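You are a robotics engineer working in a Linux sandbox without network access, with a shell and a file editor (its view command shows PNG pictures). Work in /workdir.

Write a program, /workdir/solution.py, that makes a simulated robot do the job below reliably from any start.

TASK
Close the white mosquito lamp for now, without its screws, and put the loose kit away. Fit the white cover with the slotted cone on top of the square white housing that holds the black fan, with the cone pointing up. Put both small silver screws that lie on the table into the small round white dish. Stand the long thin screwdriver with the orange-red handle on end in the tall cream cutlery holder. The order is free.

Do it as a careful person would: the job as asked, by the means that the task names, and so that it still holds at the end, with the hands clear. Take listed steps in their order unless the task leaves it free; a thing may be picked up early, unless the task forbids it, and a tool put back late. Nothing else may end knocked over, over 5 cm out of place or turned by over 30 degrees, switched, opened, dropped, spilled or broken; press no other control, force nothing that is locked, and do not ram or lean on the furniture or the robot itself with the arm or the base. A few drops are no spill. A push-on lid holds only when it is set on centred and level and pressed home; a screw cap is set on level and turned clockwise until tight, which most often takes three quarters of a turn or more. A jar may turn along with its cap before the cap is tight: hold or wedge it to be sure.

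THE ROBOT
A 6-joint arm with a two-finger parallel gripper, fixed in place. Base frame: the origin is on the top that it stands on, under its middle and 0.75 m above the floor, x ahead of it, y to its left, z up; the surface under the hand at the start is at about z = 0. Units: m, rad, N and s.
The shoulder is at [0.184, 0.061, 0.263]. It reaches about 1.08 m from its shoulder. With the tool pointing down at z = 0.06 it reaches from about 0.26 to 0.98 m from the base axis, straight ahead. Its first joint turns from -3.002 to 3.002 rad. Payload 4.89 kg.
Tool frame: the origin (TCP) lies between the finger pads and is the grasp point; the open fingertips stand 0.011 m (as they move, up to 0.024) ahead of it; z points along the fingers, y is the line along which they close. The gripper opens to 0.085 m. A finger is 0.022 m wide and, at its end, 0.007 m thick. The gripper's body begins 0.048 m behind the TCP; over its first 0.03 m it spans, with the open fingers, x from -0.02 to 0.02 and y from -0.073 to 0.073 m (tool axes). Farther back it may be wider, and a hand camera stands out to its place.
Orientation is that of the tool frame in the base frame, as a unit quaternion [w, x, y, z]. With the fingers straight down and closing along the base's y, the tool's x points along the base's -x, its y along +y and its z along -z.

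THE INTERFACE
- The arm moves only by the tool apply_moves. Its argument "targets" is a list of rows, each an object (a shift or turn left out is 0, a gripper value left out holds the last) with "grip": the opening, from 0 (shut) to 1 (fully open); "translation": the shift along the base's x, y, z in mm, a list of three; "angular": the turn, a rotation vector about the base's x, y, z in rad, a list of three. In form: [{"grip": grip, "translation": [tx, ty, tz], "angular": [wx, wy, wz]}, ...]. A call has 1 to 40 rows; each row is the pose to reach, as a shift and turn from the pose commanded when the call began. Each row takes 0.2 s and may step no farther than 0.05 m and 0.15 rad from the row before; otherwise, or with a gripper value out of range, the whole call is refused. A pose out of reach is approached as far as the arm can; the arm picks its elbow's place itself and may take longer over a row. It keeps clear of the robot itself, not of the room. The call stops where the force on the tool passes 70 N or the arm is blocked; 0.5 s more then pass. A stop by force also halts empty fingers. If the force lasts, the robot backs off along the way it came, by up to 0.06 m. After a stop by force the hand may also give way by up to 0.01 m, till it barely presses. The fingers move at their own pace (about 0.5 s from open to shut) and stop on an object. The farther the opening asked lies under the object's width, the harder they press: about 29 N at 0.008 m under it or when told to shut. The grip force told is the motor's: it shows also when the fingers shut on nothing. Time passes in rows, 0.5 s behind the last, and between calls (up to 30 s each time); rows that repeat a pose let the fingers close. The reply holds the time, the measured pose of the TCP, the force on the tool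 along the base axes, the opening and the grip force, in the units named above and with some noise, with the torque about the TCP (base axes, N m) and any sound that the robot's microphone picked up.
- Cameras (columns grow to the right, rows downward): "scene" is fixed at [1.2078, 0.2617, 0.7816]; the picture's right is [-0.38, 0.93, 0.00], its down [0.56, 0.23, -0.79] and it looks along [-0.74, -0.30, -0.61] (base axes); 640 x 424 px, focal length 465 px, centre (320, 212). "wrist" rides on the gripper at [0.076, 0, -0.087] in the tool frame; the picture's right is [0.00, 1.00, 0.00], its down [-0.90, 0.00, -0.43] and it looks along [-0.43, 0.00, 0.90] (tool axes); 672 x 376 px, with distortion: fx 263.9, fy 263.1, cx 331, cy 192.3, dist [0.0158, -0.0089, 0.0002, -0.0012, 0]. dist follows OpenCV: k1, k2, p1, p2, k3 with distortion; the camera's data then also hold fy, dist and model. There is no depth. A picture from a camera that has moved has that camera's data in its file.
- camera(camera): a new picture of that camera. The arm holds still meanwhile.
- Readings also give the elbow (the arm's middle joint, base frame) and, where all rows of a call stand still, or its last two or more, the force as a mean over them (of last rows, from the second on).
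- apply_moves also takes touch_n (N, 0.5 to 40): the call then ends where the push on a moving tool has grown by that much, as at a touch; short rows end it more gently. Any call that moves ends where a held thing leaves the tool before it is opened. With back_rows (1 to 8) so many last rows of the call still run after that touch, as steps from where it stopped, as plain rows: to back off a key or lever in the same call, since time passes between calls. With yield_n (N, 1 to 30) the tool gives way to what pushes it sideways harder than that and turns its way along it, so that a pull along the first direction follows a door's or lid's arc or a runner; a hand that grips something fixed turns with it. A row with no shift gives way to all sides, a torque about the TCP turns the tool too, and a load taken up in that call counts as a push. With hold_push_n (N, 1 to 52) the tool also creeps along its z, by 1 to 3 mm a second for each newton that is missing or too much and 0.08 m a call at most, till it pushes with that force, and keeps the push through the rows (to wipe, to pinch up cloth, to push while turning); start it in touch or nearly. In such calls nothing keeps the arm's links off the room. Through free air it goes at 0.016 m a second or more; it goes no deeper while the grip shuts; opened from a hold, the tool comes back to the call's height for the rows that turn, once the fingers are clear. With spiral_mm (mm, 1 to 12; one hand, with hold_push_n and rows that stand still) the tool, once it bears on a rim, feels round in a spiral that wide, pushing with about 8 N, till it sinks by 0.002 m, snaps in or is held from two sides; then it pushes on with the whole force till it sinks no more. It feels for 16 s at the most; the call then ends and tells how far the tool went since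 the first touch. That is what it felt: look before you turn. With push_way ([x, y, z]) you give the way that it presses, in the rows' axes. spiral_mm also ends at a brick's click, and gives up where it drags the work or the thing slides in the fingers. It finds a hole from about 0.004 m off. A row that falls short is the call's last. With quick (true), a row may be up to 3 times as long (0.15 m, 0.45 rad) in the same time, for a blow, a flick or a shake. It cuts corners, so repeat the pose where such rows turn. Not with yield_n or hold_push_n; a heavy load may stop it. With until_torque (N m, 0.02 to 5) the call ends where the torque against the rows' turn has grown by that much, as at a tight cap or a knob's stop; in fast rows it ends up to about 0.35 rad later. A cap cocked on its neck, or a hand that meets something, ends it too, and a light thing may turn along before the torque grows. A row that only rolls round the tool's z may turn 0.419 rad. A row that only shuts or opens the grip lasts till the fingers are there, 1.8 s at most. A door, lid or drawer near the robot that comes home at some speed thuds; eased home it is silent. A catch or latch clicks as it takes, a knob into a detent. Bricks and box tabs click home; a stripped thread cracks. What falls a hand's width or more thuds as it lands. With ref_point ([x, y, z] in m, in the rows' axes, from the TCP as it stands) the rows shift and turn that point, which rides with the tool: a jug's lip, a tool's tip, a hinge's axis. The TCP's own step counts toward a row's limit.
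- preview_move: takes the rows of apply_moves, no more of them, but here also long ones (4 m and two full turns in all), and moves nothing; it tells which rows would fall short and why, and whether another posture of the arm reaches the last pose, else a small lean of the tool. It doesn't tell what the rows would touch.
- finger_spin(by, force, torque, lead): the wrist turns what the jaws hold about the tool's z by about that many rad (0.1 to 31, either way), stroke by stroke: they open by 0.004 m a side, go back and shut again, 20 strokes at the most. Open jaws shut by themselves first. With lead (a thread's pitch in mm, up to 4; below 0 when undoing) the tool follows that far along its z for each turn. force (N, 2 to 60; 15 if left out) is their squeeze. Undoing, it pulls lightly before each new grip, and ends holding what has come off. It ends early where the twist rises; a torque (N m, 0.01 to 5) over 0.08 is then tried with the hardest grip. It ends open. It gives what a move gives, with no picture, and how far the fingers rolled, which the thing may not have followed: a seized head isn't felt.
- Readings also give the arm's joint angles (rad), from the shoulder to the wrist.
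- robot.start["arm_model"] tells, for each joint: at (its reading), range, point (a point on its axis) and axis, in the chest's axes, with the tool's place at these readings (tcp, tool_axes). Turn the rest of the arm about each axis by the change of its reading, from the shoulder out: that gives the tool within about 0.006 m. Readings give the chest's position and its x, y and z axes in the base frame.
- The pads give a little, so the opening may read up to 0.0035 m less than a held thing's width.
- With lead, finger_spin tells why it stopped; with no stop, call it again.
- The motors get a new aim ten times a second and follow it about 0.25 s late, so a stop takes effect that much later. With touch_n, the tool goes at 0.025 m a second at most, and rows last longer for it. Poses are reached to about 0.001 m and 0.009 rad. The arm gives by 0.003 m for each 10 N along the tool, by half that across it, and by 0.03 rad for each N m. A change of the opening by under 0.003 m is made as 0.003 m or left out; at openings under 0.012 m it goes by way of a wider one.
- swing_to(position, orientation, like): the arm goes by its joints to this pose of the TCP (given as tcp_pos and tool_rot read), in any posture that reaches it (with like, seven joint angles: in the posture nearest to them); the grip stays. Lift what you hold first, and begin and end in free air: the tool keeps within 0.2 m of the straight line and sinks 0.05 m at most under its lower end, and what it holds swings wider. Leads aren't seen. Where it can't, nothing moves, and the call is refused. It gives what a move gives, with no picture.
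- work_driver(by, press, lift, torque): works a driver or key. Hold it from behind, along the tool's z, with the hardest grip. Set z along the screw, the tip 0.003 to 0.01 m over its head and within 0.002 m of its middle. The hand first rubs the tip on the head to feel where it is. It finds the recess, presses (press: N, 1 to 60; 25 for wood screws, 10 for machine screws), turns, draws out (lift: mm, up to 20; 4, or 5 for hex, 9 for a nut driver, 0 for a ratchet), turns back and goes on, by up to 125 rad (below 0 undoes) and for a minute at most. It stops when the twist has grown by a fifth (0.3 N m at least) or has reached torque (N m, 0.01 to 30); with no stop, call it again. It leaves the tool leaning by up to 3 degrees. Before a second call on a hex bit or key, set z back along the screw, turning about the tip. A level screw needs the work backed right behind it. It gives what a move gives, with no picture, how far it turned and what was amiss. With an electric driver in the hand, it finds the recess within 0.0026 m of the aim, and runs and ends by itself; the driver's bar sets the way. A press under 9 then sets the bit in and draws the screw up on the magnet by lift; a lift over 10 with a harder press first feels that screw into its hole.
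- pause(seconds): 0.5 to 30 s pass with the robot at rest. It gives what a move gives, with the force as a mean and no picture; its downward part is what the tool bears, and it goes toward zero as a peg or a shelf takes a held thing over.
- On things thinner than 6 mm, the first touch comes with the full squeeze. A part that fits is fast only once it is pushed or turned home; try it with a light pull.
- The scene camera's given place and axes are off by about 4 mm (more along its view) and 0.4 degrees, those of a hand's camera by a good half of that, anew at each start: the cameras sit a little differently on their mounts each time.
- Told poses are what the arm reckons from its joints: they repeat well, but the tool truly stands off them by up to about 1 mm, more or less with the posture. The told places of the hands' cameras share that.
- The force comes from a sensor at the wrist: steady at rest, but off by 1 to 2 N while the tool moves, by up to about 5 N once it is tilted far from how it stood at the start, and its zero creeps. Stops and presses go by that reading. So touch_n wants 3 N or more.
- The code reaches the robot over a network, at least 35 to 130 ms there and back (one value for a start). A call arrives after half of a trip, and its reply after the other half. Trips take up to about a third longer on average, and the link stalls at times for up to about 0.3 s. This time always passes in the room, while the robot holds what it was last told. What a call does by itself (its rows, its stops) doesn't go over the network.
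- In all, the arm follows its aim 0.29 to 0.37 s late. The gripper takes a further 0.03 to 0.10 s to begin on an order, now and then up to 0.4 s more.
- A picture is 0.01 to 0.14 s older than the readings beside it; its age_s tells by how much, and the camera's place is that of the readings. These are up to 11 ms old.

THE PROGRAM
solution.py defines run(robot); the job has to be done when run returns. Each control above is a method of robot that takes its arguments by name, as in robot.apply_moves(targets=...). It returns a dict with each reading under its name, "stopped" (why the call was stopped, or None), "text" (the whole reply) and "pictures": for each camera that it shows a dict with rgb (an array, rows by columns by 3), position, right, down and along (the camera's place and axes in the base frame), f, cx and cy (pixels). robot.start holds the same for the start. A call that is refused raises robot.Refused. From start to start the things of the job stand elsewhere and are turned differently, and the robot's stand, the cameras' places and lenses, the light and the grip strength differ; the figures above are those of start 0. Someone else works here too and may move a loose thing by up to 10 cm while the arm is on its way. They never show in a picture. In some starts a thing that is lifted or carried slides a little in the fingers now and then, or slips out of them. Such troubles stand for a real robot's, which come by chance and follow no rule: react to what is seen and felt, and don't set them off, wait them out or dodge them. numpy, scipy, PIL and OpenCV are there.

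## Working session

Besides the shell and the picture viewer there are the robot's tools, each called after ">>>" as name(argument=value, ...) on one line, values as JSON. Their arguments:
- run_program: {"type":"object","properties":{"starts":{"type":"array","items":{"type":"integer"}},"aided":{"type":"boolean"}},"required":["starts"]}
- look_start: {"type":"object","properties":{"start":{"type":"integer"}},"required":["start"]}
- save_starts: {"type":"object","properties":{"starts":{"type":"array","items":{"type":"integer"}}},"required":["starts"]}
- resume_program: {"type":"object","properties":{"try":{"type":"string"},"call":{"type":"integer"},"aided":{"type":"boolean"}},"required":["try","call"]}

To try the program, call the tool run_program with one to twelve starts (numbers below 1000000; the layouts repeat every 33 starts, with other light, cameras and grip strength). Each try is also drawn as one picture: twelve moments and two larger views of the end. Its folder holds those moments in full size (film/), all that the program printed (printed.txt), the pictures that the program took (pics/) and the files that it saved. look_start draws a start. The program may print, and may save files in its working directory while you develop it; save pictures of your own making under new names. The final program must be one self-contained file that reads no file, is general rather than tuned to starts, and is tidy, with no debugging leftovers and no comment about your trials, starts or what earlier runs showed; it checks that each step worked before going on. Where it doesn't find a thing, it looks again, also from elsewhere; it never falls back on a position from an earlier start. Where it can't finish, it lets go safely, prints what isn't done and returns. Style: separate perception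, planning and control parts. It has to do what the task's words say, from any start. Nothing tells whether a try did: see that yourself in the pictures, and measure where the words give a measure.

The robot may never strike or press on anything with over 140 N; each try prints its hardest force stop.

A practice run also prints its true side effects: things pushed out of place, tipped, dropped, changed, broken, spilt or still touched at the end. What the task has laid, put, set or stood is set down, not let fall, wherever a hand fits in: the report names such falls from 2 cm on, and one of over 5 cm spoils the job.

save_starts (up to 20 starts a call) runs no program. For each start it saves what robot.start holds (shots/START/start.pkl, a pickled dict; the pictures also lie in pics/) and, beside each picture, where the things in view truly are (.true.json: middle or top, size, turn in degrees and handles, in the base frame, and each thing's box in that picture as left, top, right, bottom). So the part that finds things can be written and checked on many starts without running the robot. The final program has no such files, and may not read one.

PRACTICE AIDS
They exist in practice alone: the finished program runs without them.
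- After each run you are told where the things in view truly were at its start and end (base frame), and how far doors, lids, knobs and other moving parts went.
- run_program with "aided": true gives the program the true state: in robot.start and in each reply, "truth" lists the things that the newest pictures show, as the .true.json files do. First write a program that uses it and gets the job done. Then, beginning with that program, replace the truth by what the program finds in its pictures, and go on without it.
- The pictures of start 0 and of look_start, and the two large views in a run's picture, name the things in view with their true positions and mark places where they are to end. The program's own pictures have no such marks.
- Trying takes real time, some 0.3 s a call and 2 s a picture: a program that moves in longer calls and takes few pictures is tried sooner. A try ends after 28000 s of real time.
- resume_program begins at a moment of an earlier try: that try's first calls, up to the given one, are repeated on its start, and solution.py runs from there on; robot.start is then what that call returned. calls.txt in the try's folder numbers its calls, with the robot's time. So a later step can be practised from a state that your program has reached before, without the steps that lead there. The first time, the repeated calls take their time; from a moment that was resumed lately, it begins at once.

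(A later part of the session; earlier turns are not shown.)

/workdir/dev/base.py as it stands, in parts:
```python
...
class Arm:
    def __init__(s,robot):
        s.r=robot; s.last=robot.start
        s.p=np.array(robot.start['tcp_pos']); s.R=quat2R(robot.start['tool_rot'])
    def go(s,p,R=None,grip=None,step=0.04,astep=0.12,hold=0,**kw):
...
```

View /workdir/dev/m1.png

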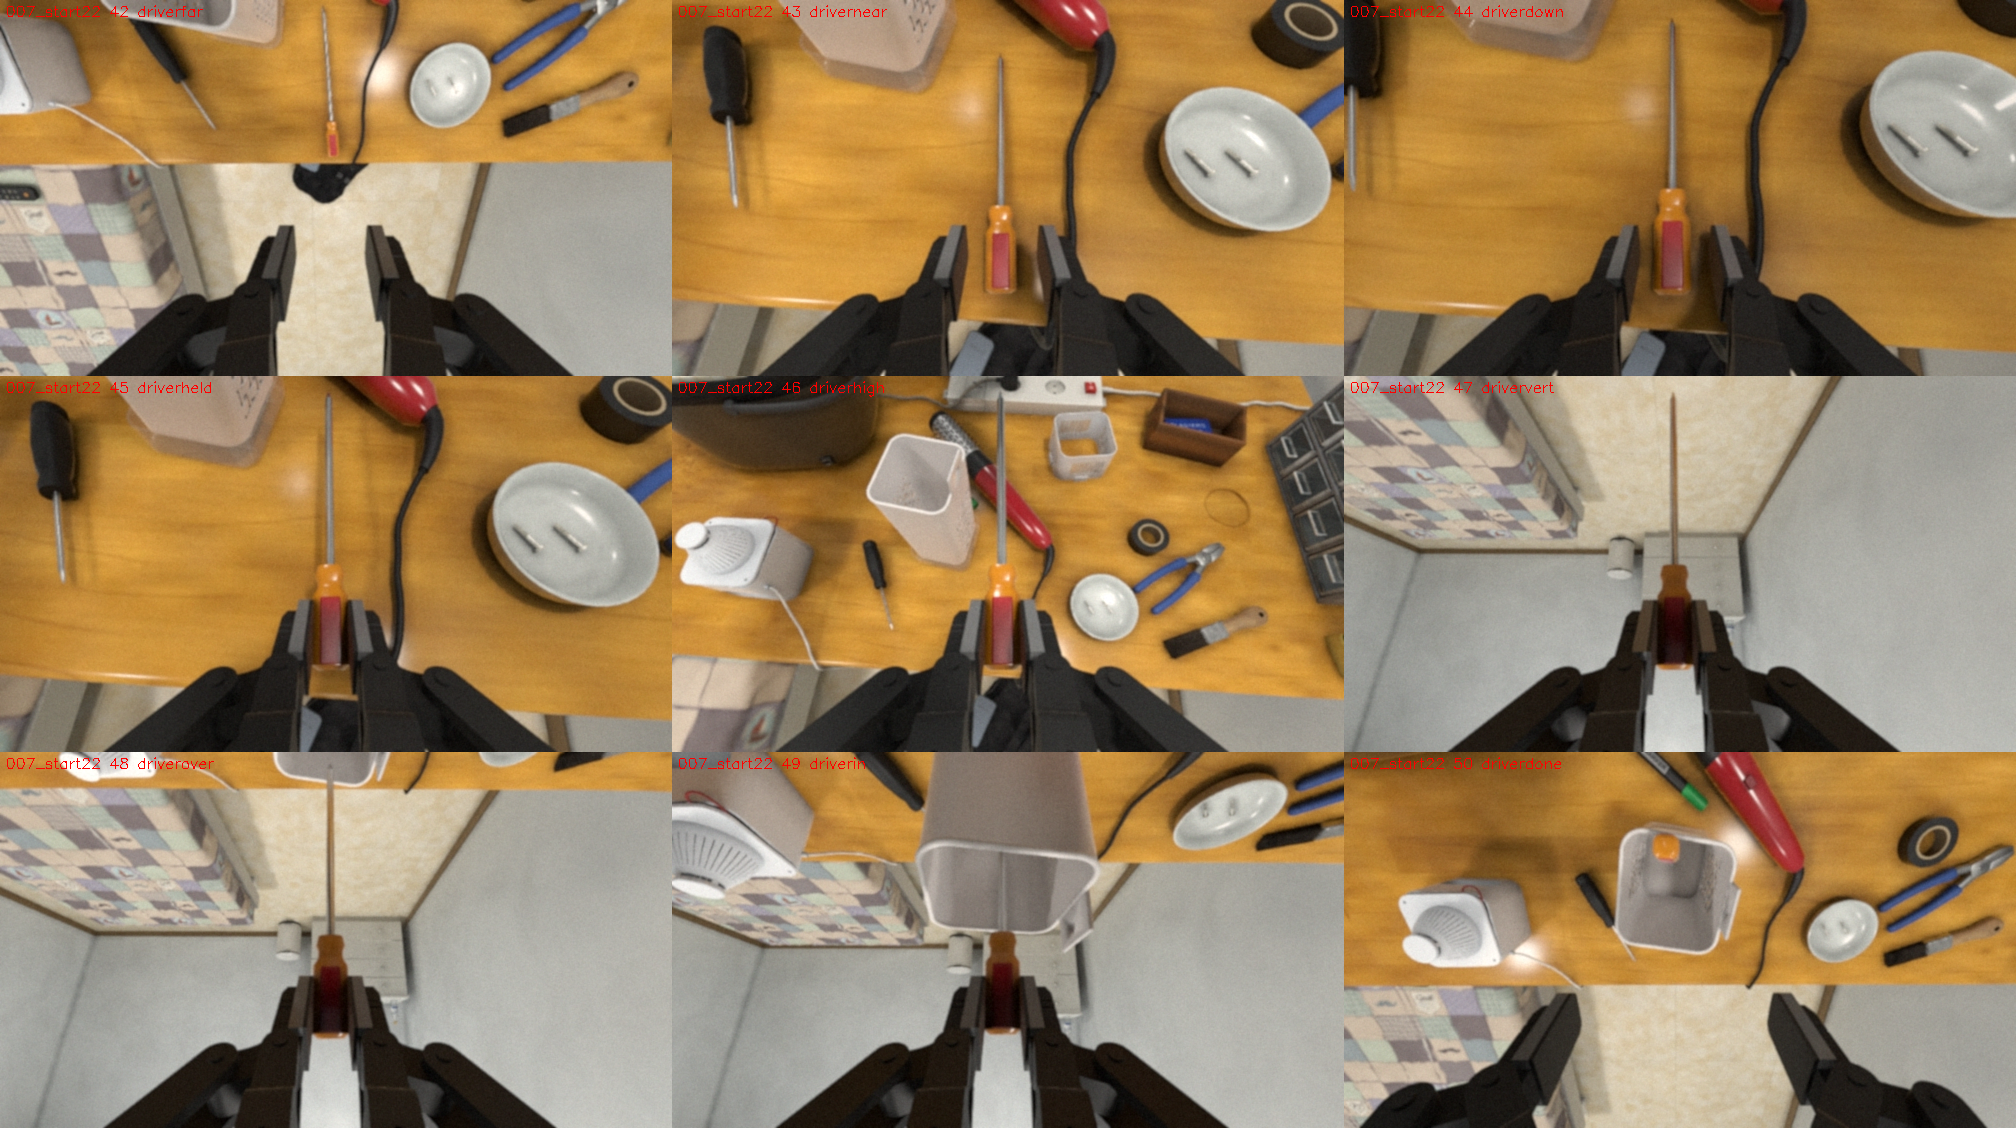

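View /workdir/dev/m2.png

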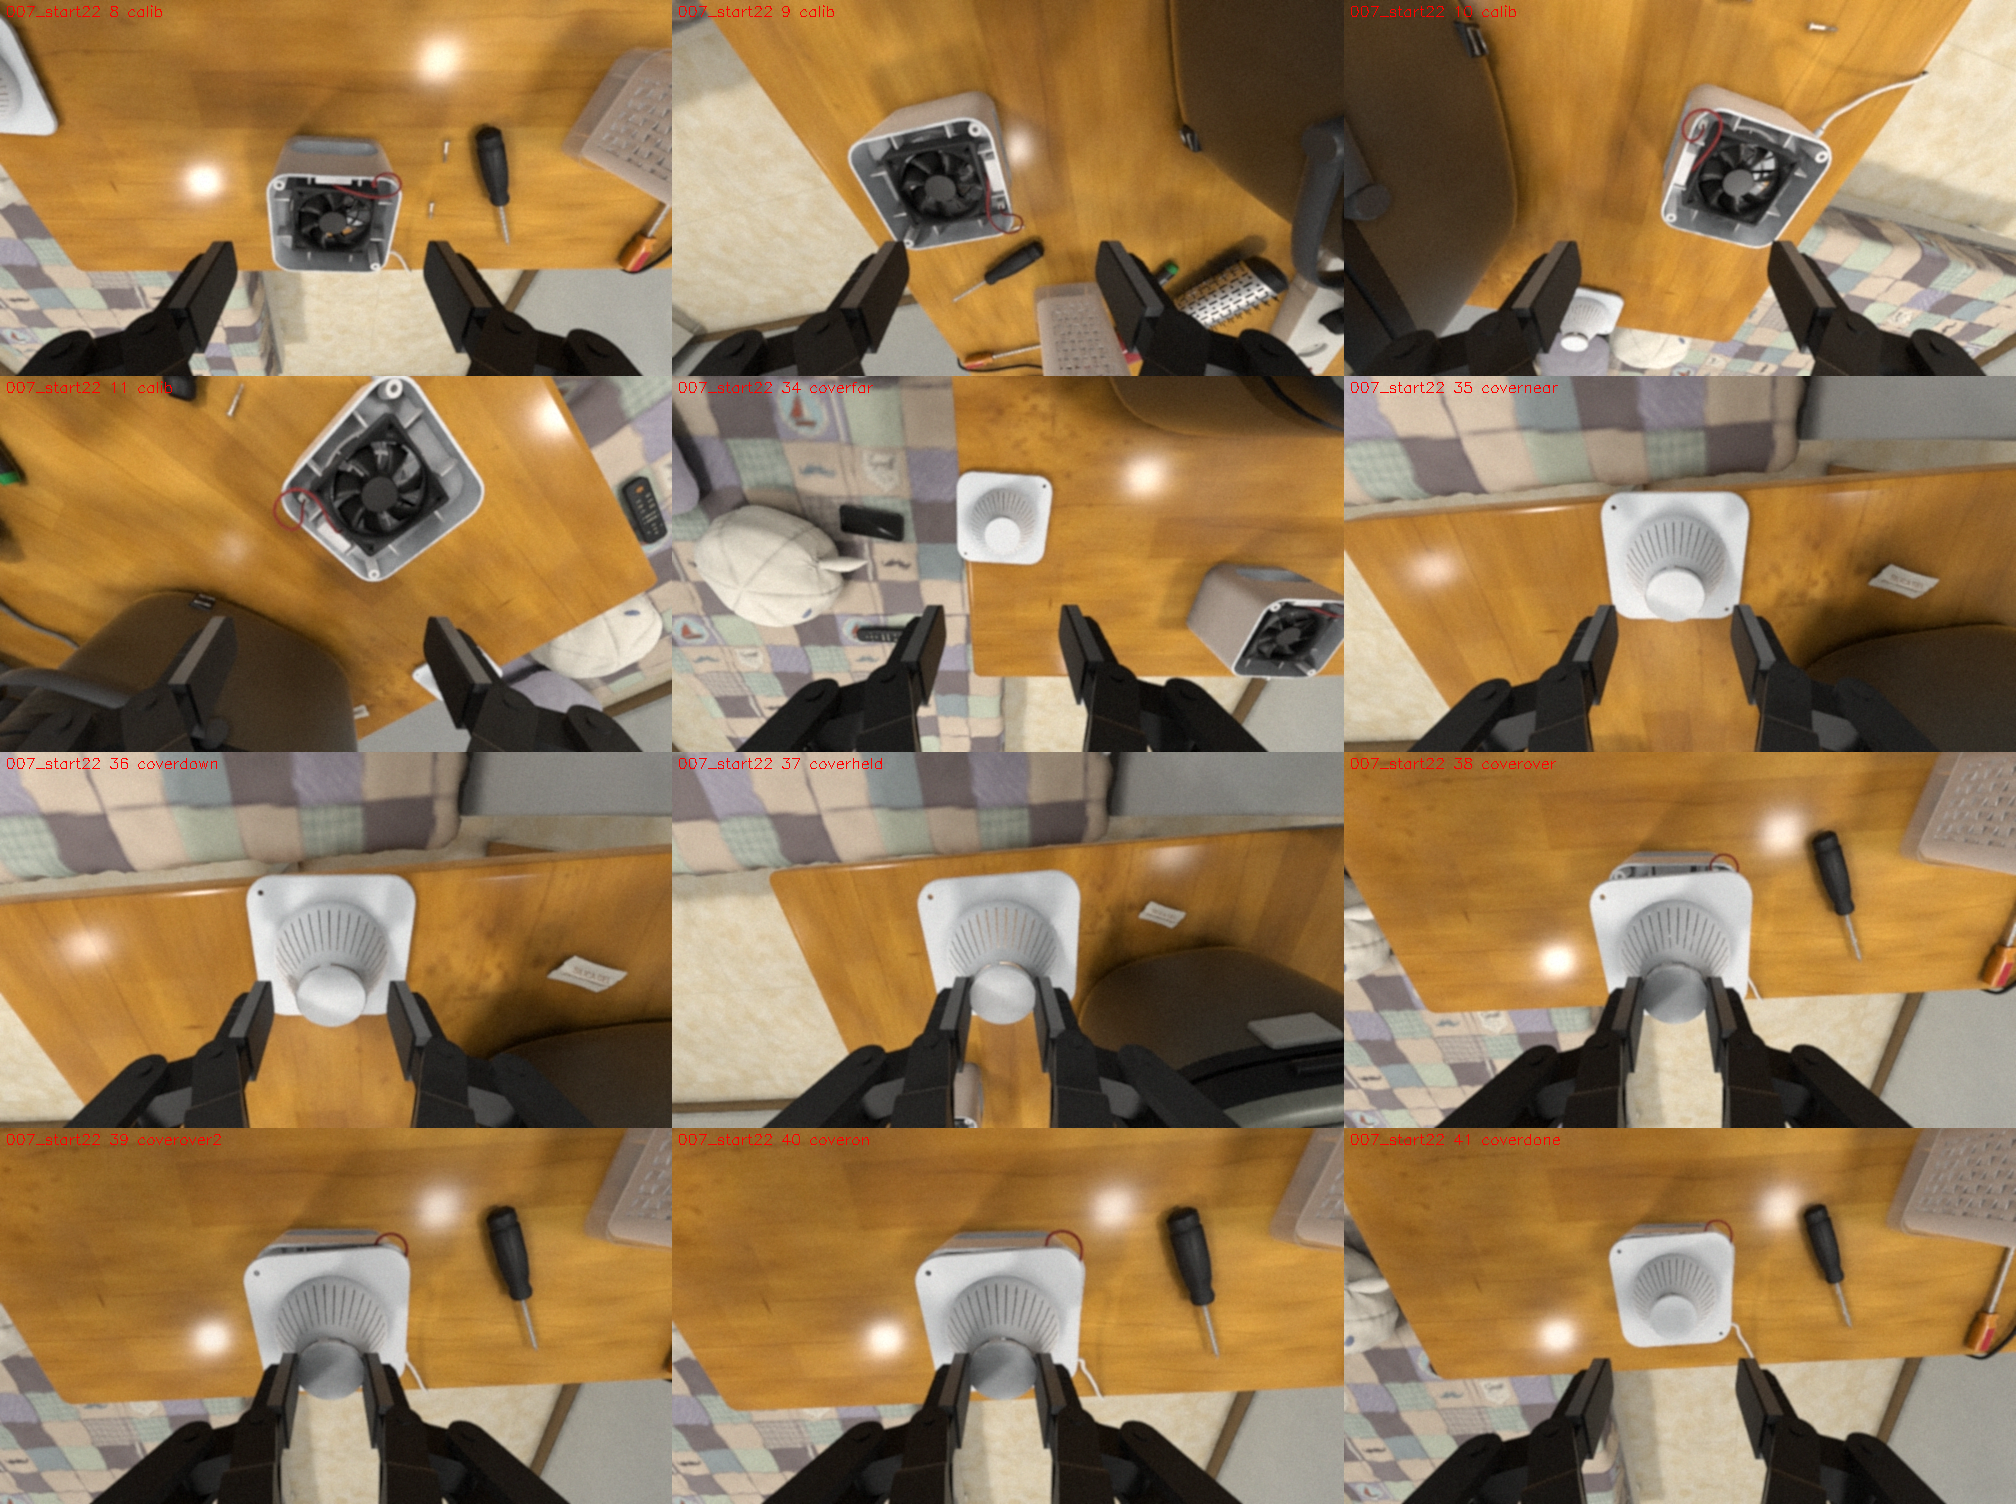

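```bash
cd /workdir; cat > dev/z3.py <<'E'
import pickle,numpy as np,cv2,sys
for s in (1,3,5,7,9,13,15,20,22,24):
    L=pickle.load(open('runs/007_start%d/log.pkl'%s,'rb'))
    out=[]
    for e in L:
        if e['tag'] in('coverover2','coveron','coverdone'):
            for t in e['truth']:
                if t['name']=='slotted cone cover': out.append((t['centre'],t['yaw'],t['tilt']))
    h=[t for t in L[8]['truth'] if 'housing' in t['name']]
    print(s,out,h and (h[0]['centre'],h[0]['yaw']))
p=L[0]['pic']; print({k:(v if k!='rgb' else (v.shape,v.dtype)) for k,v in p.items()})
st=pickle.load(open('shots/3/start.pkl','rb')); print(st['arm_model']); print({k:(v if k!='rgb' else v.shape) for k,v in st['pictures']['scene'].items()})
E
python3 dev/z3.py; grep -n -i "snap\|heard" runs/007_start*/printed.txt | cut -c1-160 | head -20; grep -n "cover" -A3 runs/007_start5/solution.py | head -60
```

```text
1 [([0.613, -0.218, 0.115], -92.0, 0), ([0.612, -0.218, 0.102], -92.0, 0), ([0.613, -0.218, 0.102], -93.0, 1)] ([0.612, -0.218, 0.04], 87.0)
3 [([0.611, -0.219, 0.115], 88.0, 0), ([0.611, -0.219, 0.101], 88.0, 0), ([0.612, -0.219, 0.102], 87.0, 1)] ([0.612, -0.219, 0.04], 87.0)
5 [([0.612, -0.169, 0.114], 88.0, 0), ([0.612, -0.169, 0.103], 88.0, 0), ([0.612, -0.169, 0.102], 88.0, 1)] ([0.612, -0.169, 0.04], 87.0)
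7 [([0.612, -0.218, 0.115], 87.0, 0), ([0.612, -0.219, 0.101], 87.0, 0), ([0.612, -0.219, 0.102], 87.0, 1)] ([0.612, -0.218, 0.04], 87.0)
9 [([0.612, -0.217, 0.115], -93.0, 0), ([0.612, -0.218, 0.102], -93.0, 0), ([0.611, -0.218, 0.102], -94.0, 1)] ([0.612, -0.218, 0.04], 87.0)
13 [([0.612, -0.218, 0.115], 86.0, 0), ([0.612, -0.219, 0.101], 86.0, 0), ([0.612, -0.219, 0.102], 86.0, 1)] ([0.612, -0.218, 0.04], 87.0)
15 [([0.611, -0.168, 0.115], -93.0, 0), ([0.612, -0.168, 0.101], -93.0, 0), ([0.612, -0.168, 0.102], -94.0, 1)] ([0.612, -0.168, 0.04], 87.0)
20 [([0.612, -0.217, 0.115], 87.0, 0), ([0.612, -0.218, 0.101], 87.0, 0), ([0.611, -0.219, 0.102], 88.0, 1)] ([0.612, -0.218, 0.04], 87.0)
22 [([0.613, -0.22, 0.114], -89.0, 0), ([0.612, -0.22, 0.103], -89.0, 0), ([0.612, -0.22, 0.103], -89.0, 0)] ([0.612, -0.219, 0.04], 87.0)
24 [([0.612, -0.218, 0.115], -93.0, 0), ([0.612, -0.219, 0.101], -93.0, 0), ([0.612, -0.219, 0.102], -91.0, 1)] ([0.612, -0.218, 0.04], 87.0)
{'position': array([ 0.4838, -0.4505,  0.446 ]), 'right': array([-0.0027,  1.    ,  0.001 ]), 'down': array([0.9029, 0.002 , 0.4299]), 'along': array([ 0.4299,  0.002 , -0.9029]), 'f': 263.9, 'cx': 331.0, 'cy': 192.3, 'fy': 263.1, 'dist': array([ 0.0158, -0.0089,  0.0002, -0.0012,  0.    ]), 'model': 'radial', 'age_s': 0.035, 'rgb': ((376, 672, 3), dtype('uint8'))}
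{'at': [0.29618, -0.11502, 0.0, 1.57202, 1.45822, 1.57062, 0.29531], 'range': [[-2.96706, 2.96706], [-1.65806, 1.95477], [0.0, 0.0], [0.03491, 2.86234], [-1.15192, 4.76475], [-2.96706, 2.96706], [-3.05433, 3.05433]], 'point': [[0.06, 0.0, 0.0], [0.0197, 0.132, 0.0], [0.0197, 0.132, 0.0], [0.0113, -0.0075, 0.4222], [0.3838, 0.1061, 0.4668], [0.3467, 0.2276, 0.4668], [0.4425, 0.2568, 0.3669]], 'axis': [[0.0, 0.0, 1.0], [-0.2918, 0.9565, 0.0], [0.0, 0.0, 0.0], [-0.2918, 0.9565, 0.0], [0.2918, -0.9565, 0.0], [-0.9565, -0.2918, -0.0013], [0.0012, 0.0005, -1.0]], 'slides': [False, False, False, False, False, False, False], 'tcp': [0.4427, 0.2569, 0.2249], 'tool_axes': [[-1.0, -0.0008, -0.0012], [-0.0009, 1.0, 0.0005], [0.0012, 0.0005, -1.0]]}
{'position': array([0.9703, 0.5089, 0.8522]), 'right': array([-0.7142,  0.6999,  0.    ]), 'down': array([ 0.4986,  0.5089, -0.7017]), 'along': array([-0.4911, -0.5012, -0.7125]), 'f': 460.7, 'cx': 320.0, 'cy': 212.0, 'age_s': 0.022, 'rgb': (424, 640, 3)}
runs/007_start1/printed.txt:135:HEARD snap
runs/007_start13/printed.txt:135:HEARD snap
runs/007_start15/printed.txt:141:HEARD snap
runs/007_start20/printed.txt:138:HEARD snap
runs/007_start22/printed.txt:135:HEARD None
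runs/007_start24/printed.txt:143:HEARD snap
runs/007_start3/printed.txt:168:HEARD snap
runs/007_start5/printed.txt:133:HEARD None
runs/007_start7/printed.txt:135:HEARD snap
runs/007_start9/printed.txt:135:HEARD snap
45:    CV,HS,DI,DR,HO,SC='slotted cone cover','mosquito lamp housing','small dish','red screwdriver','cutlery holder','long screw'
46-    def up(z=0.3): a.go([a.p[0],a.p[1],max(z,a.p[2])])
47-    for y in (-0.45,-0.15,0.15,0.45):
48-        a.go([0.56,y,0.36],DOWN); shot('survey')
--
73:    # cover
74-    for k in range(3):
75:        c=T[CV]['centre']; a.go([c[0],c[1],0.3],DOWN,grip=0.65); a.go([c[0],c[1],0.2]); shot('coverfar',(CV,))
76-        t=T[CV]; c=t['centre']; yaw=np.radians((t['yaw']-90+90)%180-90); R=Rz(yaw)@DOWN
77:        a.go([c[0],c[1],0.2],R); a.go([c[0],c[1],0.095]); shot('covernear',(CV,))
78:        if np.linalg.norm(np.array(T[CV]['centre'])-c)>0.003: print('MOVED cover'); up(); continue
79:        a.go([c[0],c[1],0.071],step=0.004,touch_n=4); shot('coverdown',(CV,)); a.go(a.p,grip=0.2,hold=4)
80:        a.go([c[0],c[1],0.19],step=0.02); shot('coverheld',(CV,))
81-        t=T[HS]; h=t['centre']; R=Rz(np.radians(t['yaw']-90))@DOWN
82:        a.go([h[0],h[1],0.19],R); shot('coverover',(CV,HS))
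83:        if a.last['width']<0.025: print('LOST cover'); up(); continue
84-        cc=np.array(T[CV]['centre']); h=T[HS]['centre']
85:        a.go([a.p[0]+h[0]-cc[0],a.p[1]+h[1]-cc[1],0.16]); shot('coverover2',(CV,HS))
86:        o=a.go(a.p-[0,0,0.025],step=0.001,touch_n=10); print('HEARD',o.get('heard')); shot('coveron',(CV,HS))
87:        a.go(a.p,grip=0.7,hold=3); a.go(a.p+[0,0,0.06]); shot('coverdone',(CV,HS))
88-        break
89-    up()
90-    for k in range(3):
```

```bash
cd /workdir; cat > dev/p0.py <<'E'
"""Close the mosquito lamp, put its two screws into the dish, stand the screwdriver in the holder.

Units are metres, radians and newtons, in the robot's base frame, whose z = 0 is the table top.
The parts are: the known shapes, perception, planning, control, and the job that ties them up.
"""
from dataclasses import dataclass, replace
from itertools import product

import cv2
import numpy as np
from scipy import ndimage
from scipy.optimize import least_squares
from scipy.spatial.transform import Rotation

UP = np.array([0.0, 0.0, 1.0])
TOOL_DOWN = np.diag([-1.0, 1.0, -1.0])


def heading(angle):
    """The level unit vector at this angle from the base's x."""
    return np.array([np.cos(angle), np.sin(angle), 0.0])


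def wrap(angle, period=2 * np.pi):
    return (angle + period / 2) % period - period / 2


def turn(yaw, pitch=0.0, roll=0.0):
    return Rotation.from_euler("ZYX", [yaw, pitch, roll]).as_matrix()


@dataclass(frozen=True)
class Pose:
    """A place and a turn. For the tool, zero angles mean fingers down, camera toward the robot."""
    position: np.ndarray
    yaw: float = 0.0
    pitch: float = 0.0
    roll: float = 0.0

    @classmethod
    def from_axes(cls, position, axes):
        return cls(np.array(position, float), *Rotation.from_matrix(axes).as_euler("ZYX"))

    @classmethod
    def from_vector(cls, vector):
        return cls(np.array(vector[:3], float), *vector[3:])

    @classmethod
    def of_tool(cls, reply):
        w, x, y, z = reply["tool_rot"]
        return cls.from_axes(reply["tcp_pos"], Rotation.from_quat([x, y, z, w]).as_matrix() @ TOOL_DOWN)

    @property
    def axes(self):
        return turn(self.yaw, self.pitch, self.roll)

    @property
    def vector(self):
        return np.r_[self.position, self.yaw, self.pitch, self.roll]

    def to_base(self, points):
        return np.asarray(points) @ self.axes.T + self.position

    def to_local(self, points):
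        return (np.asarray(points) - self.position) @ self.axes

    def shifted(self, shift):
        return replace(self, position=self.position + shift)

    def at_height(self, z):
        return self.shifted((z - self.position[2]) * UP)


# ----------------------------------------------------------------------------------------------
# Shapes of the hand and of the things
# ----------------------------------------------------------------------------------------------
# Points of the hand are given in the axes of its Pose: x away from the camera, y along the
# closing line, z back from the fingertips.

MAX_OPENING = 0.085
PAD_HALF_WIDTH = 0.011
CAMERA_PLACE = np.array([-0.076, 0.0, 0.087])
CAMERA_LEAN = 0.445
BASE_AXIS = np.array([0.06, 0.0, 0.0])


def fingertip_reach(opening):
    """How far the fingertips stand ahead of the TCP."""
    return float(np.interp(opening, [0.017, 0.032, 0.051, 0.085], [0.0241, 0.0234, 0.0207, 0.0108]))


def finger_corners(opening, side):
    """Corners of two hulls that together hold one finger: its pad and its links."""
    inner, tip = opening / 2, -fingertip_reach(opening)
    pad = [(inner, tip), (inner + 0.008, tip), (inner + 0.014, tip + 0.036), (inner, tip + 0.045)]
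    links = [(inner, tip + 0.036), (inner + 0.024, tip + 0.038), (0.066 + inner / 5, 0.062), (0.004, 0.062)]
    return [np.array([(x, side * y, z) for y, z in part for x in (-half, half)])
            for part, half in ((pad, PAD_HALF_WIDTH), (links, 0.018))]


@dataclass(frozen=True)
class Outline:
    """The level, rounded square by which a thing is recognised: a plate's edge or a wall's rim."""
    name: str
    half: float
    corner: float
    height: float
    is_rim: bool

    def points(self, count):
        """Points along the outline and their outward normals, in the thing's own axes."""
        angles = (np.arange(count) + 0.5) * 2 * np.pi / count
        points = np.c_[np.cos(angles), np.sin(angles), np.zeros(count)] * self.half * 1.1
        core = self.half - self.corner
        nearest = np.clip(points, -core, core)
        normals = points - nearest
        normals /= np.linalg.norm(normals, axis=1, keepdims=True)
        return nearest + self.corner * normals, normals

    def distance(self, local):
        """Level distance of points from the outline; below zero inside."""
        beyond = np.abs(local[..., :2]) - (self.half - self.corner)
        return (np.linalg.norm(np.maximum(beyond, 0), axis=-1)
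                + np.minimum(beyond.max(axis=-1), 0) - self.corner)


COVER = Outline("cover", 0.0485, 0.017, 0.0075, False)
HOUSING = Outline("housing", 0.0475, 0.016, 0.080, True)
HOLDER = Outline("holder", 0.0392, 0.013, 0.202, True)
DISH = Outline("dish", 0.0495, 0.0495, 0.023, False)
E
cat > dev/p1.py <<'E'


# ----------------------------------------------------------------------------------------------
# Perception
# ----------------------------------------------------------------------------------------------

class View:
    """One picture of the wrist camera. The mount's error (shift, turn) is shared by all views."""

    def __init__(self, reply, mount):
        picture = reply["pictures"]["wrist"]
        self.mount = mount
        self.tool = Pose.of_tool(reply)
        self.told_centre = np.array(picture["position"], float)
        self.told_axes = Rotation.from_matrix(
            np.column_stack([picture["right"], picture["down"], picture["along"]])).as_matrix()
        self.lens = np.array([[picture["f"], 0, picture["cx"]], [0, picture["fy"], picture["cy"]], [0, 0, 1]])
        self.distortion = np.array(picture["dist"], float)
        self.rgb = picture["rgb"].astype(np.float32)
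        self.clear = np.ones(self.rgb.shape[:2], np.uint8)
        for side in (-1, 1):
            for corners in finger_corners(reply["width"], side):
                self.blank(self.tool.to_base(corners))

    @property
    def centre(self):
        return self.told_centre + self.told_axes @ self.mount[:3]

    @property
    def axes(self):
        return self.told_axes @ Rotation.from_rotvec(self.mount[3:]).as_matrix()

    def blank(self, corners):
        """Leave out what the hull of these points hides."""
        hull = cv2.convexHull(np.round(self.project(corners)).astype(np.int32))
        cv2.fillConvexPoly(self.clear, hull, 0)
        cv2.polylines(self.clear, [hull], True, 0, 14)

    def project(self, points):
        local = (points - self.centre) @ self.axes
        depth = np.maximum(local[..., 2], 1e-3)
        x, y = np.clip(local[..., 0] / depth, -2, 2), np.clip(local[..., 1] / depth, -2, 2)
        k1, k2, p1, p2, k3 = self.distortion
        r = np.minimum(x * x + y * y, 3)
        gain = 1 + r * (k1 + r * (k2 + r * k3))
        u = x * gain + 2 * p1 * x * y + p2 * (r + 2 * x * x)
        v = y * gain + 2 * p2 * x * y + p1 * (r + 2 * y * y)
        return np.stack([u, v], -1) * self.lens.diagonal()[:2] + self.lens[:2, 2]

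    def sights(self, points):
        """Lines of sight to points, in the camera's own axes."""
        return (points - self.centre) @ self.axes

    def meet(self, sights, plane):
        """Where lines of sight meet the x-y plane of a pose, in that pose's axes."""
        origin, rays = plane.to_local(self.centre), sights @ self.axes.T @ plane.axes
        return origin - rays * origin[2] / rays[:, 2:]

    def sample(self, points, image=None):
        """The image's values at a two-dimensional array of points; NaN where they aren't seen."""
        u, v = np.moveaxis(self.project(points).astype(np.float32), -1, 0).copy()
        values = cv2.remap(self.rgb if image is None else image, u, v, cv2.INTER_CUBIC,
                           borderMode=cv2.BORDER_REPLICATE)
        values[cv2.remap(self.clear, u, v, cv2.INTER_NEAREST) == 0] = np.nan
        return values


class Grid:
    """A level raster of points; rows run along the base's x and columns along its y."""

    def __init__(self, low, high, step):
        self.low, self.step = np.array(low[:2], float), step
        self.shape = tuple(np.ceil((np.array(high[:2]) - self.low) / step).astype(int) + 1)

    @classmethod
    def around(cls, point, radius, step):
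        return cls(point[:2] - radius, point[:2] + radius, step)

    def points(self, z):
        x, y = np.indices(self.shape) * self.step + self.low[:, None, None]
        return np.stack([x, y, np.full(self.shape, z)], -1)

    def place(self, cell, z):
        return np.r_[self.low + np.asarray(cell) * self.step, z]
E
cat > dev/lib.py <<'E'
import pickle,numpy as np,cv2,os,types,sys
def load(parts=('p0','p1')):
    m=types.ModuleType('sol'); sys.modules['sol']=m
    src=''.join(open('/workdir/dev/%s.py'%p).read() for p in parts)
    open('/tmp/sol_cat.py','w').write(src)
    exec(compile(src,'/tmp/sol_cat.py','exec'),m.__dict__); return m
S007=(1,3,5,7,9,13,15,20,22,24)
def log(run): return pickle.load(open('/workdir/runs/%s/log.pkl'%run,'rb'))
def view(m,e,mount): 
    v=m.View({'pictures':{'wrist':e['pic']},'tcp_pos':e['p'],'tool_rot':e['q'],'width':e['w']},mount); v.e=e; return v
def truth(es,name):
    return [t for e in es for t in (e['truth'] or []) if name in t['name']]
def u8(a): return np.clip(np.nan_to_num(a),0,255).astype('u1')
def tile(ims,cols):
    ims=[cv2.cvtColor(i,cv2.COLOR_GRAY2BGR) if i.ndim==2 else i for i in ims]
    H=max(i.shape[0] for i in ims); W=max(i.shape[1] for i in ims)
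    ims=[cv2.copyMakeBorder(i,0,H-i.shape[0]+2,0,W-i.shape[1]+2,0) for i in ims]
    while len(ims)%cols: ims.append(ims[0]*0)
    return np.vstack([np.hstack(ims[i:i+cols]) for i in range(0,len(ims),cols)])
E
cat > dev/z3.py <<'E'
import sys; sys.path.insert(0,'dev')
from lib import *
import warnings; warnings.simplefilter('ignore')
m=load(); ims=[]
for s in (3,13,22):
    L=log('007_start%d'%s); V=[view(m,e,np.zeros(6)) for e in L if e['tag']=='survey']
    g=m.Grid((0.4,-0.6),(0.8,0.5),0.0013)
    O=np.array([v.sample(g.points(0.003)) for v in V])
    med=np.nanmedian(O,0); ims.append(u8(med[...,::-1]))
    b=O[...,2]/O.sum(-1); ims.append(u8(np.nanmedian(b,0)*600))
    r=(O[...,0]-O[...,1])/O.sum(-1); ims.append(u8(np.nanmedian(r,0)*600))
    for i in (0,1):
        e=[e for e in L if e['tag']==('covernear','screwnear')[i]][0]; v=view(m,e,np.zeros(6))
        if s==3: ims.append(u8(v.rgb[...,::-1]*(0.5+0.5*v.clear[...,None])+(1-v.clear[...,None])*[80,0,0]))
cv2.imwrite('dev/m1.png',tile(ims[:3]+ims[5:]+ims[3:5],2))
E
python3 dev/z3.py
```

```text
(no output)
```

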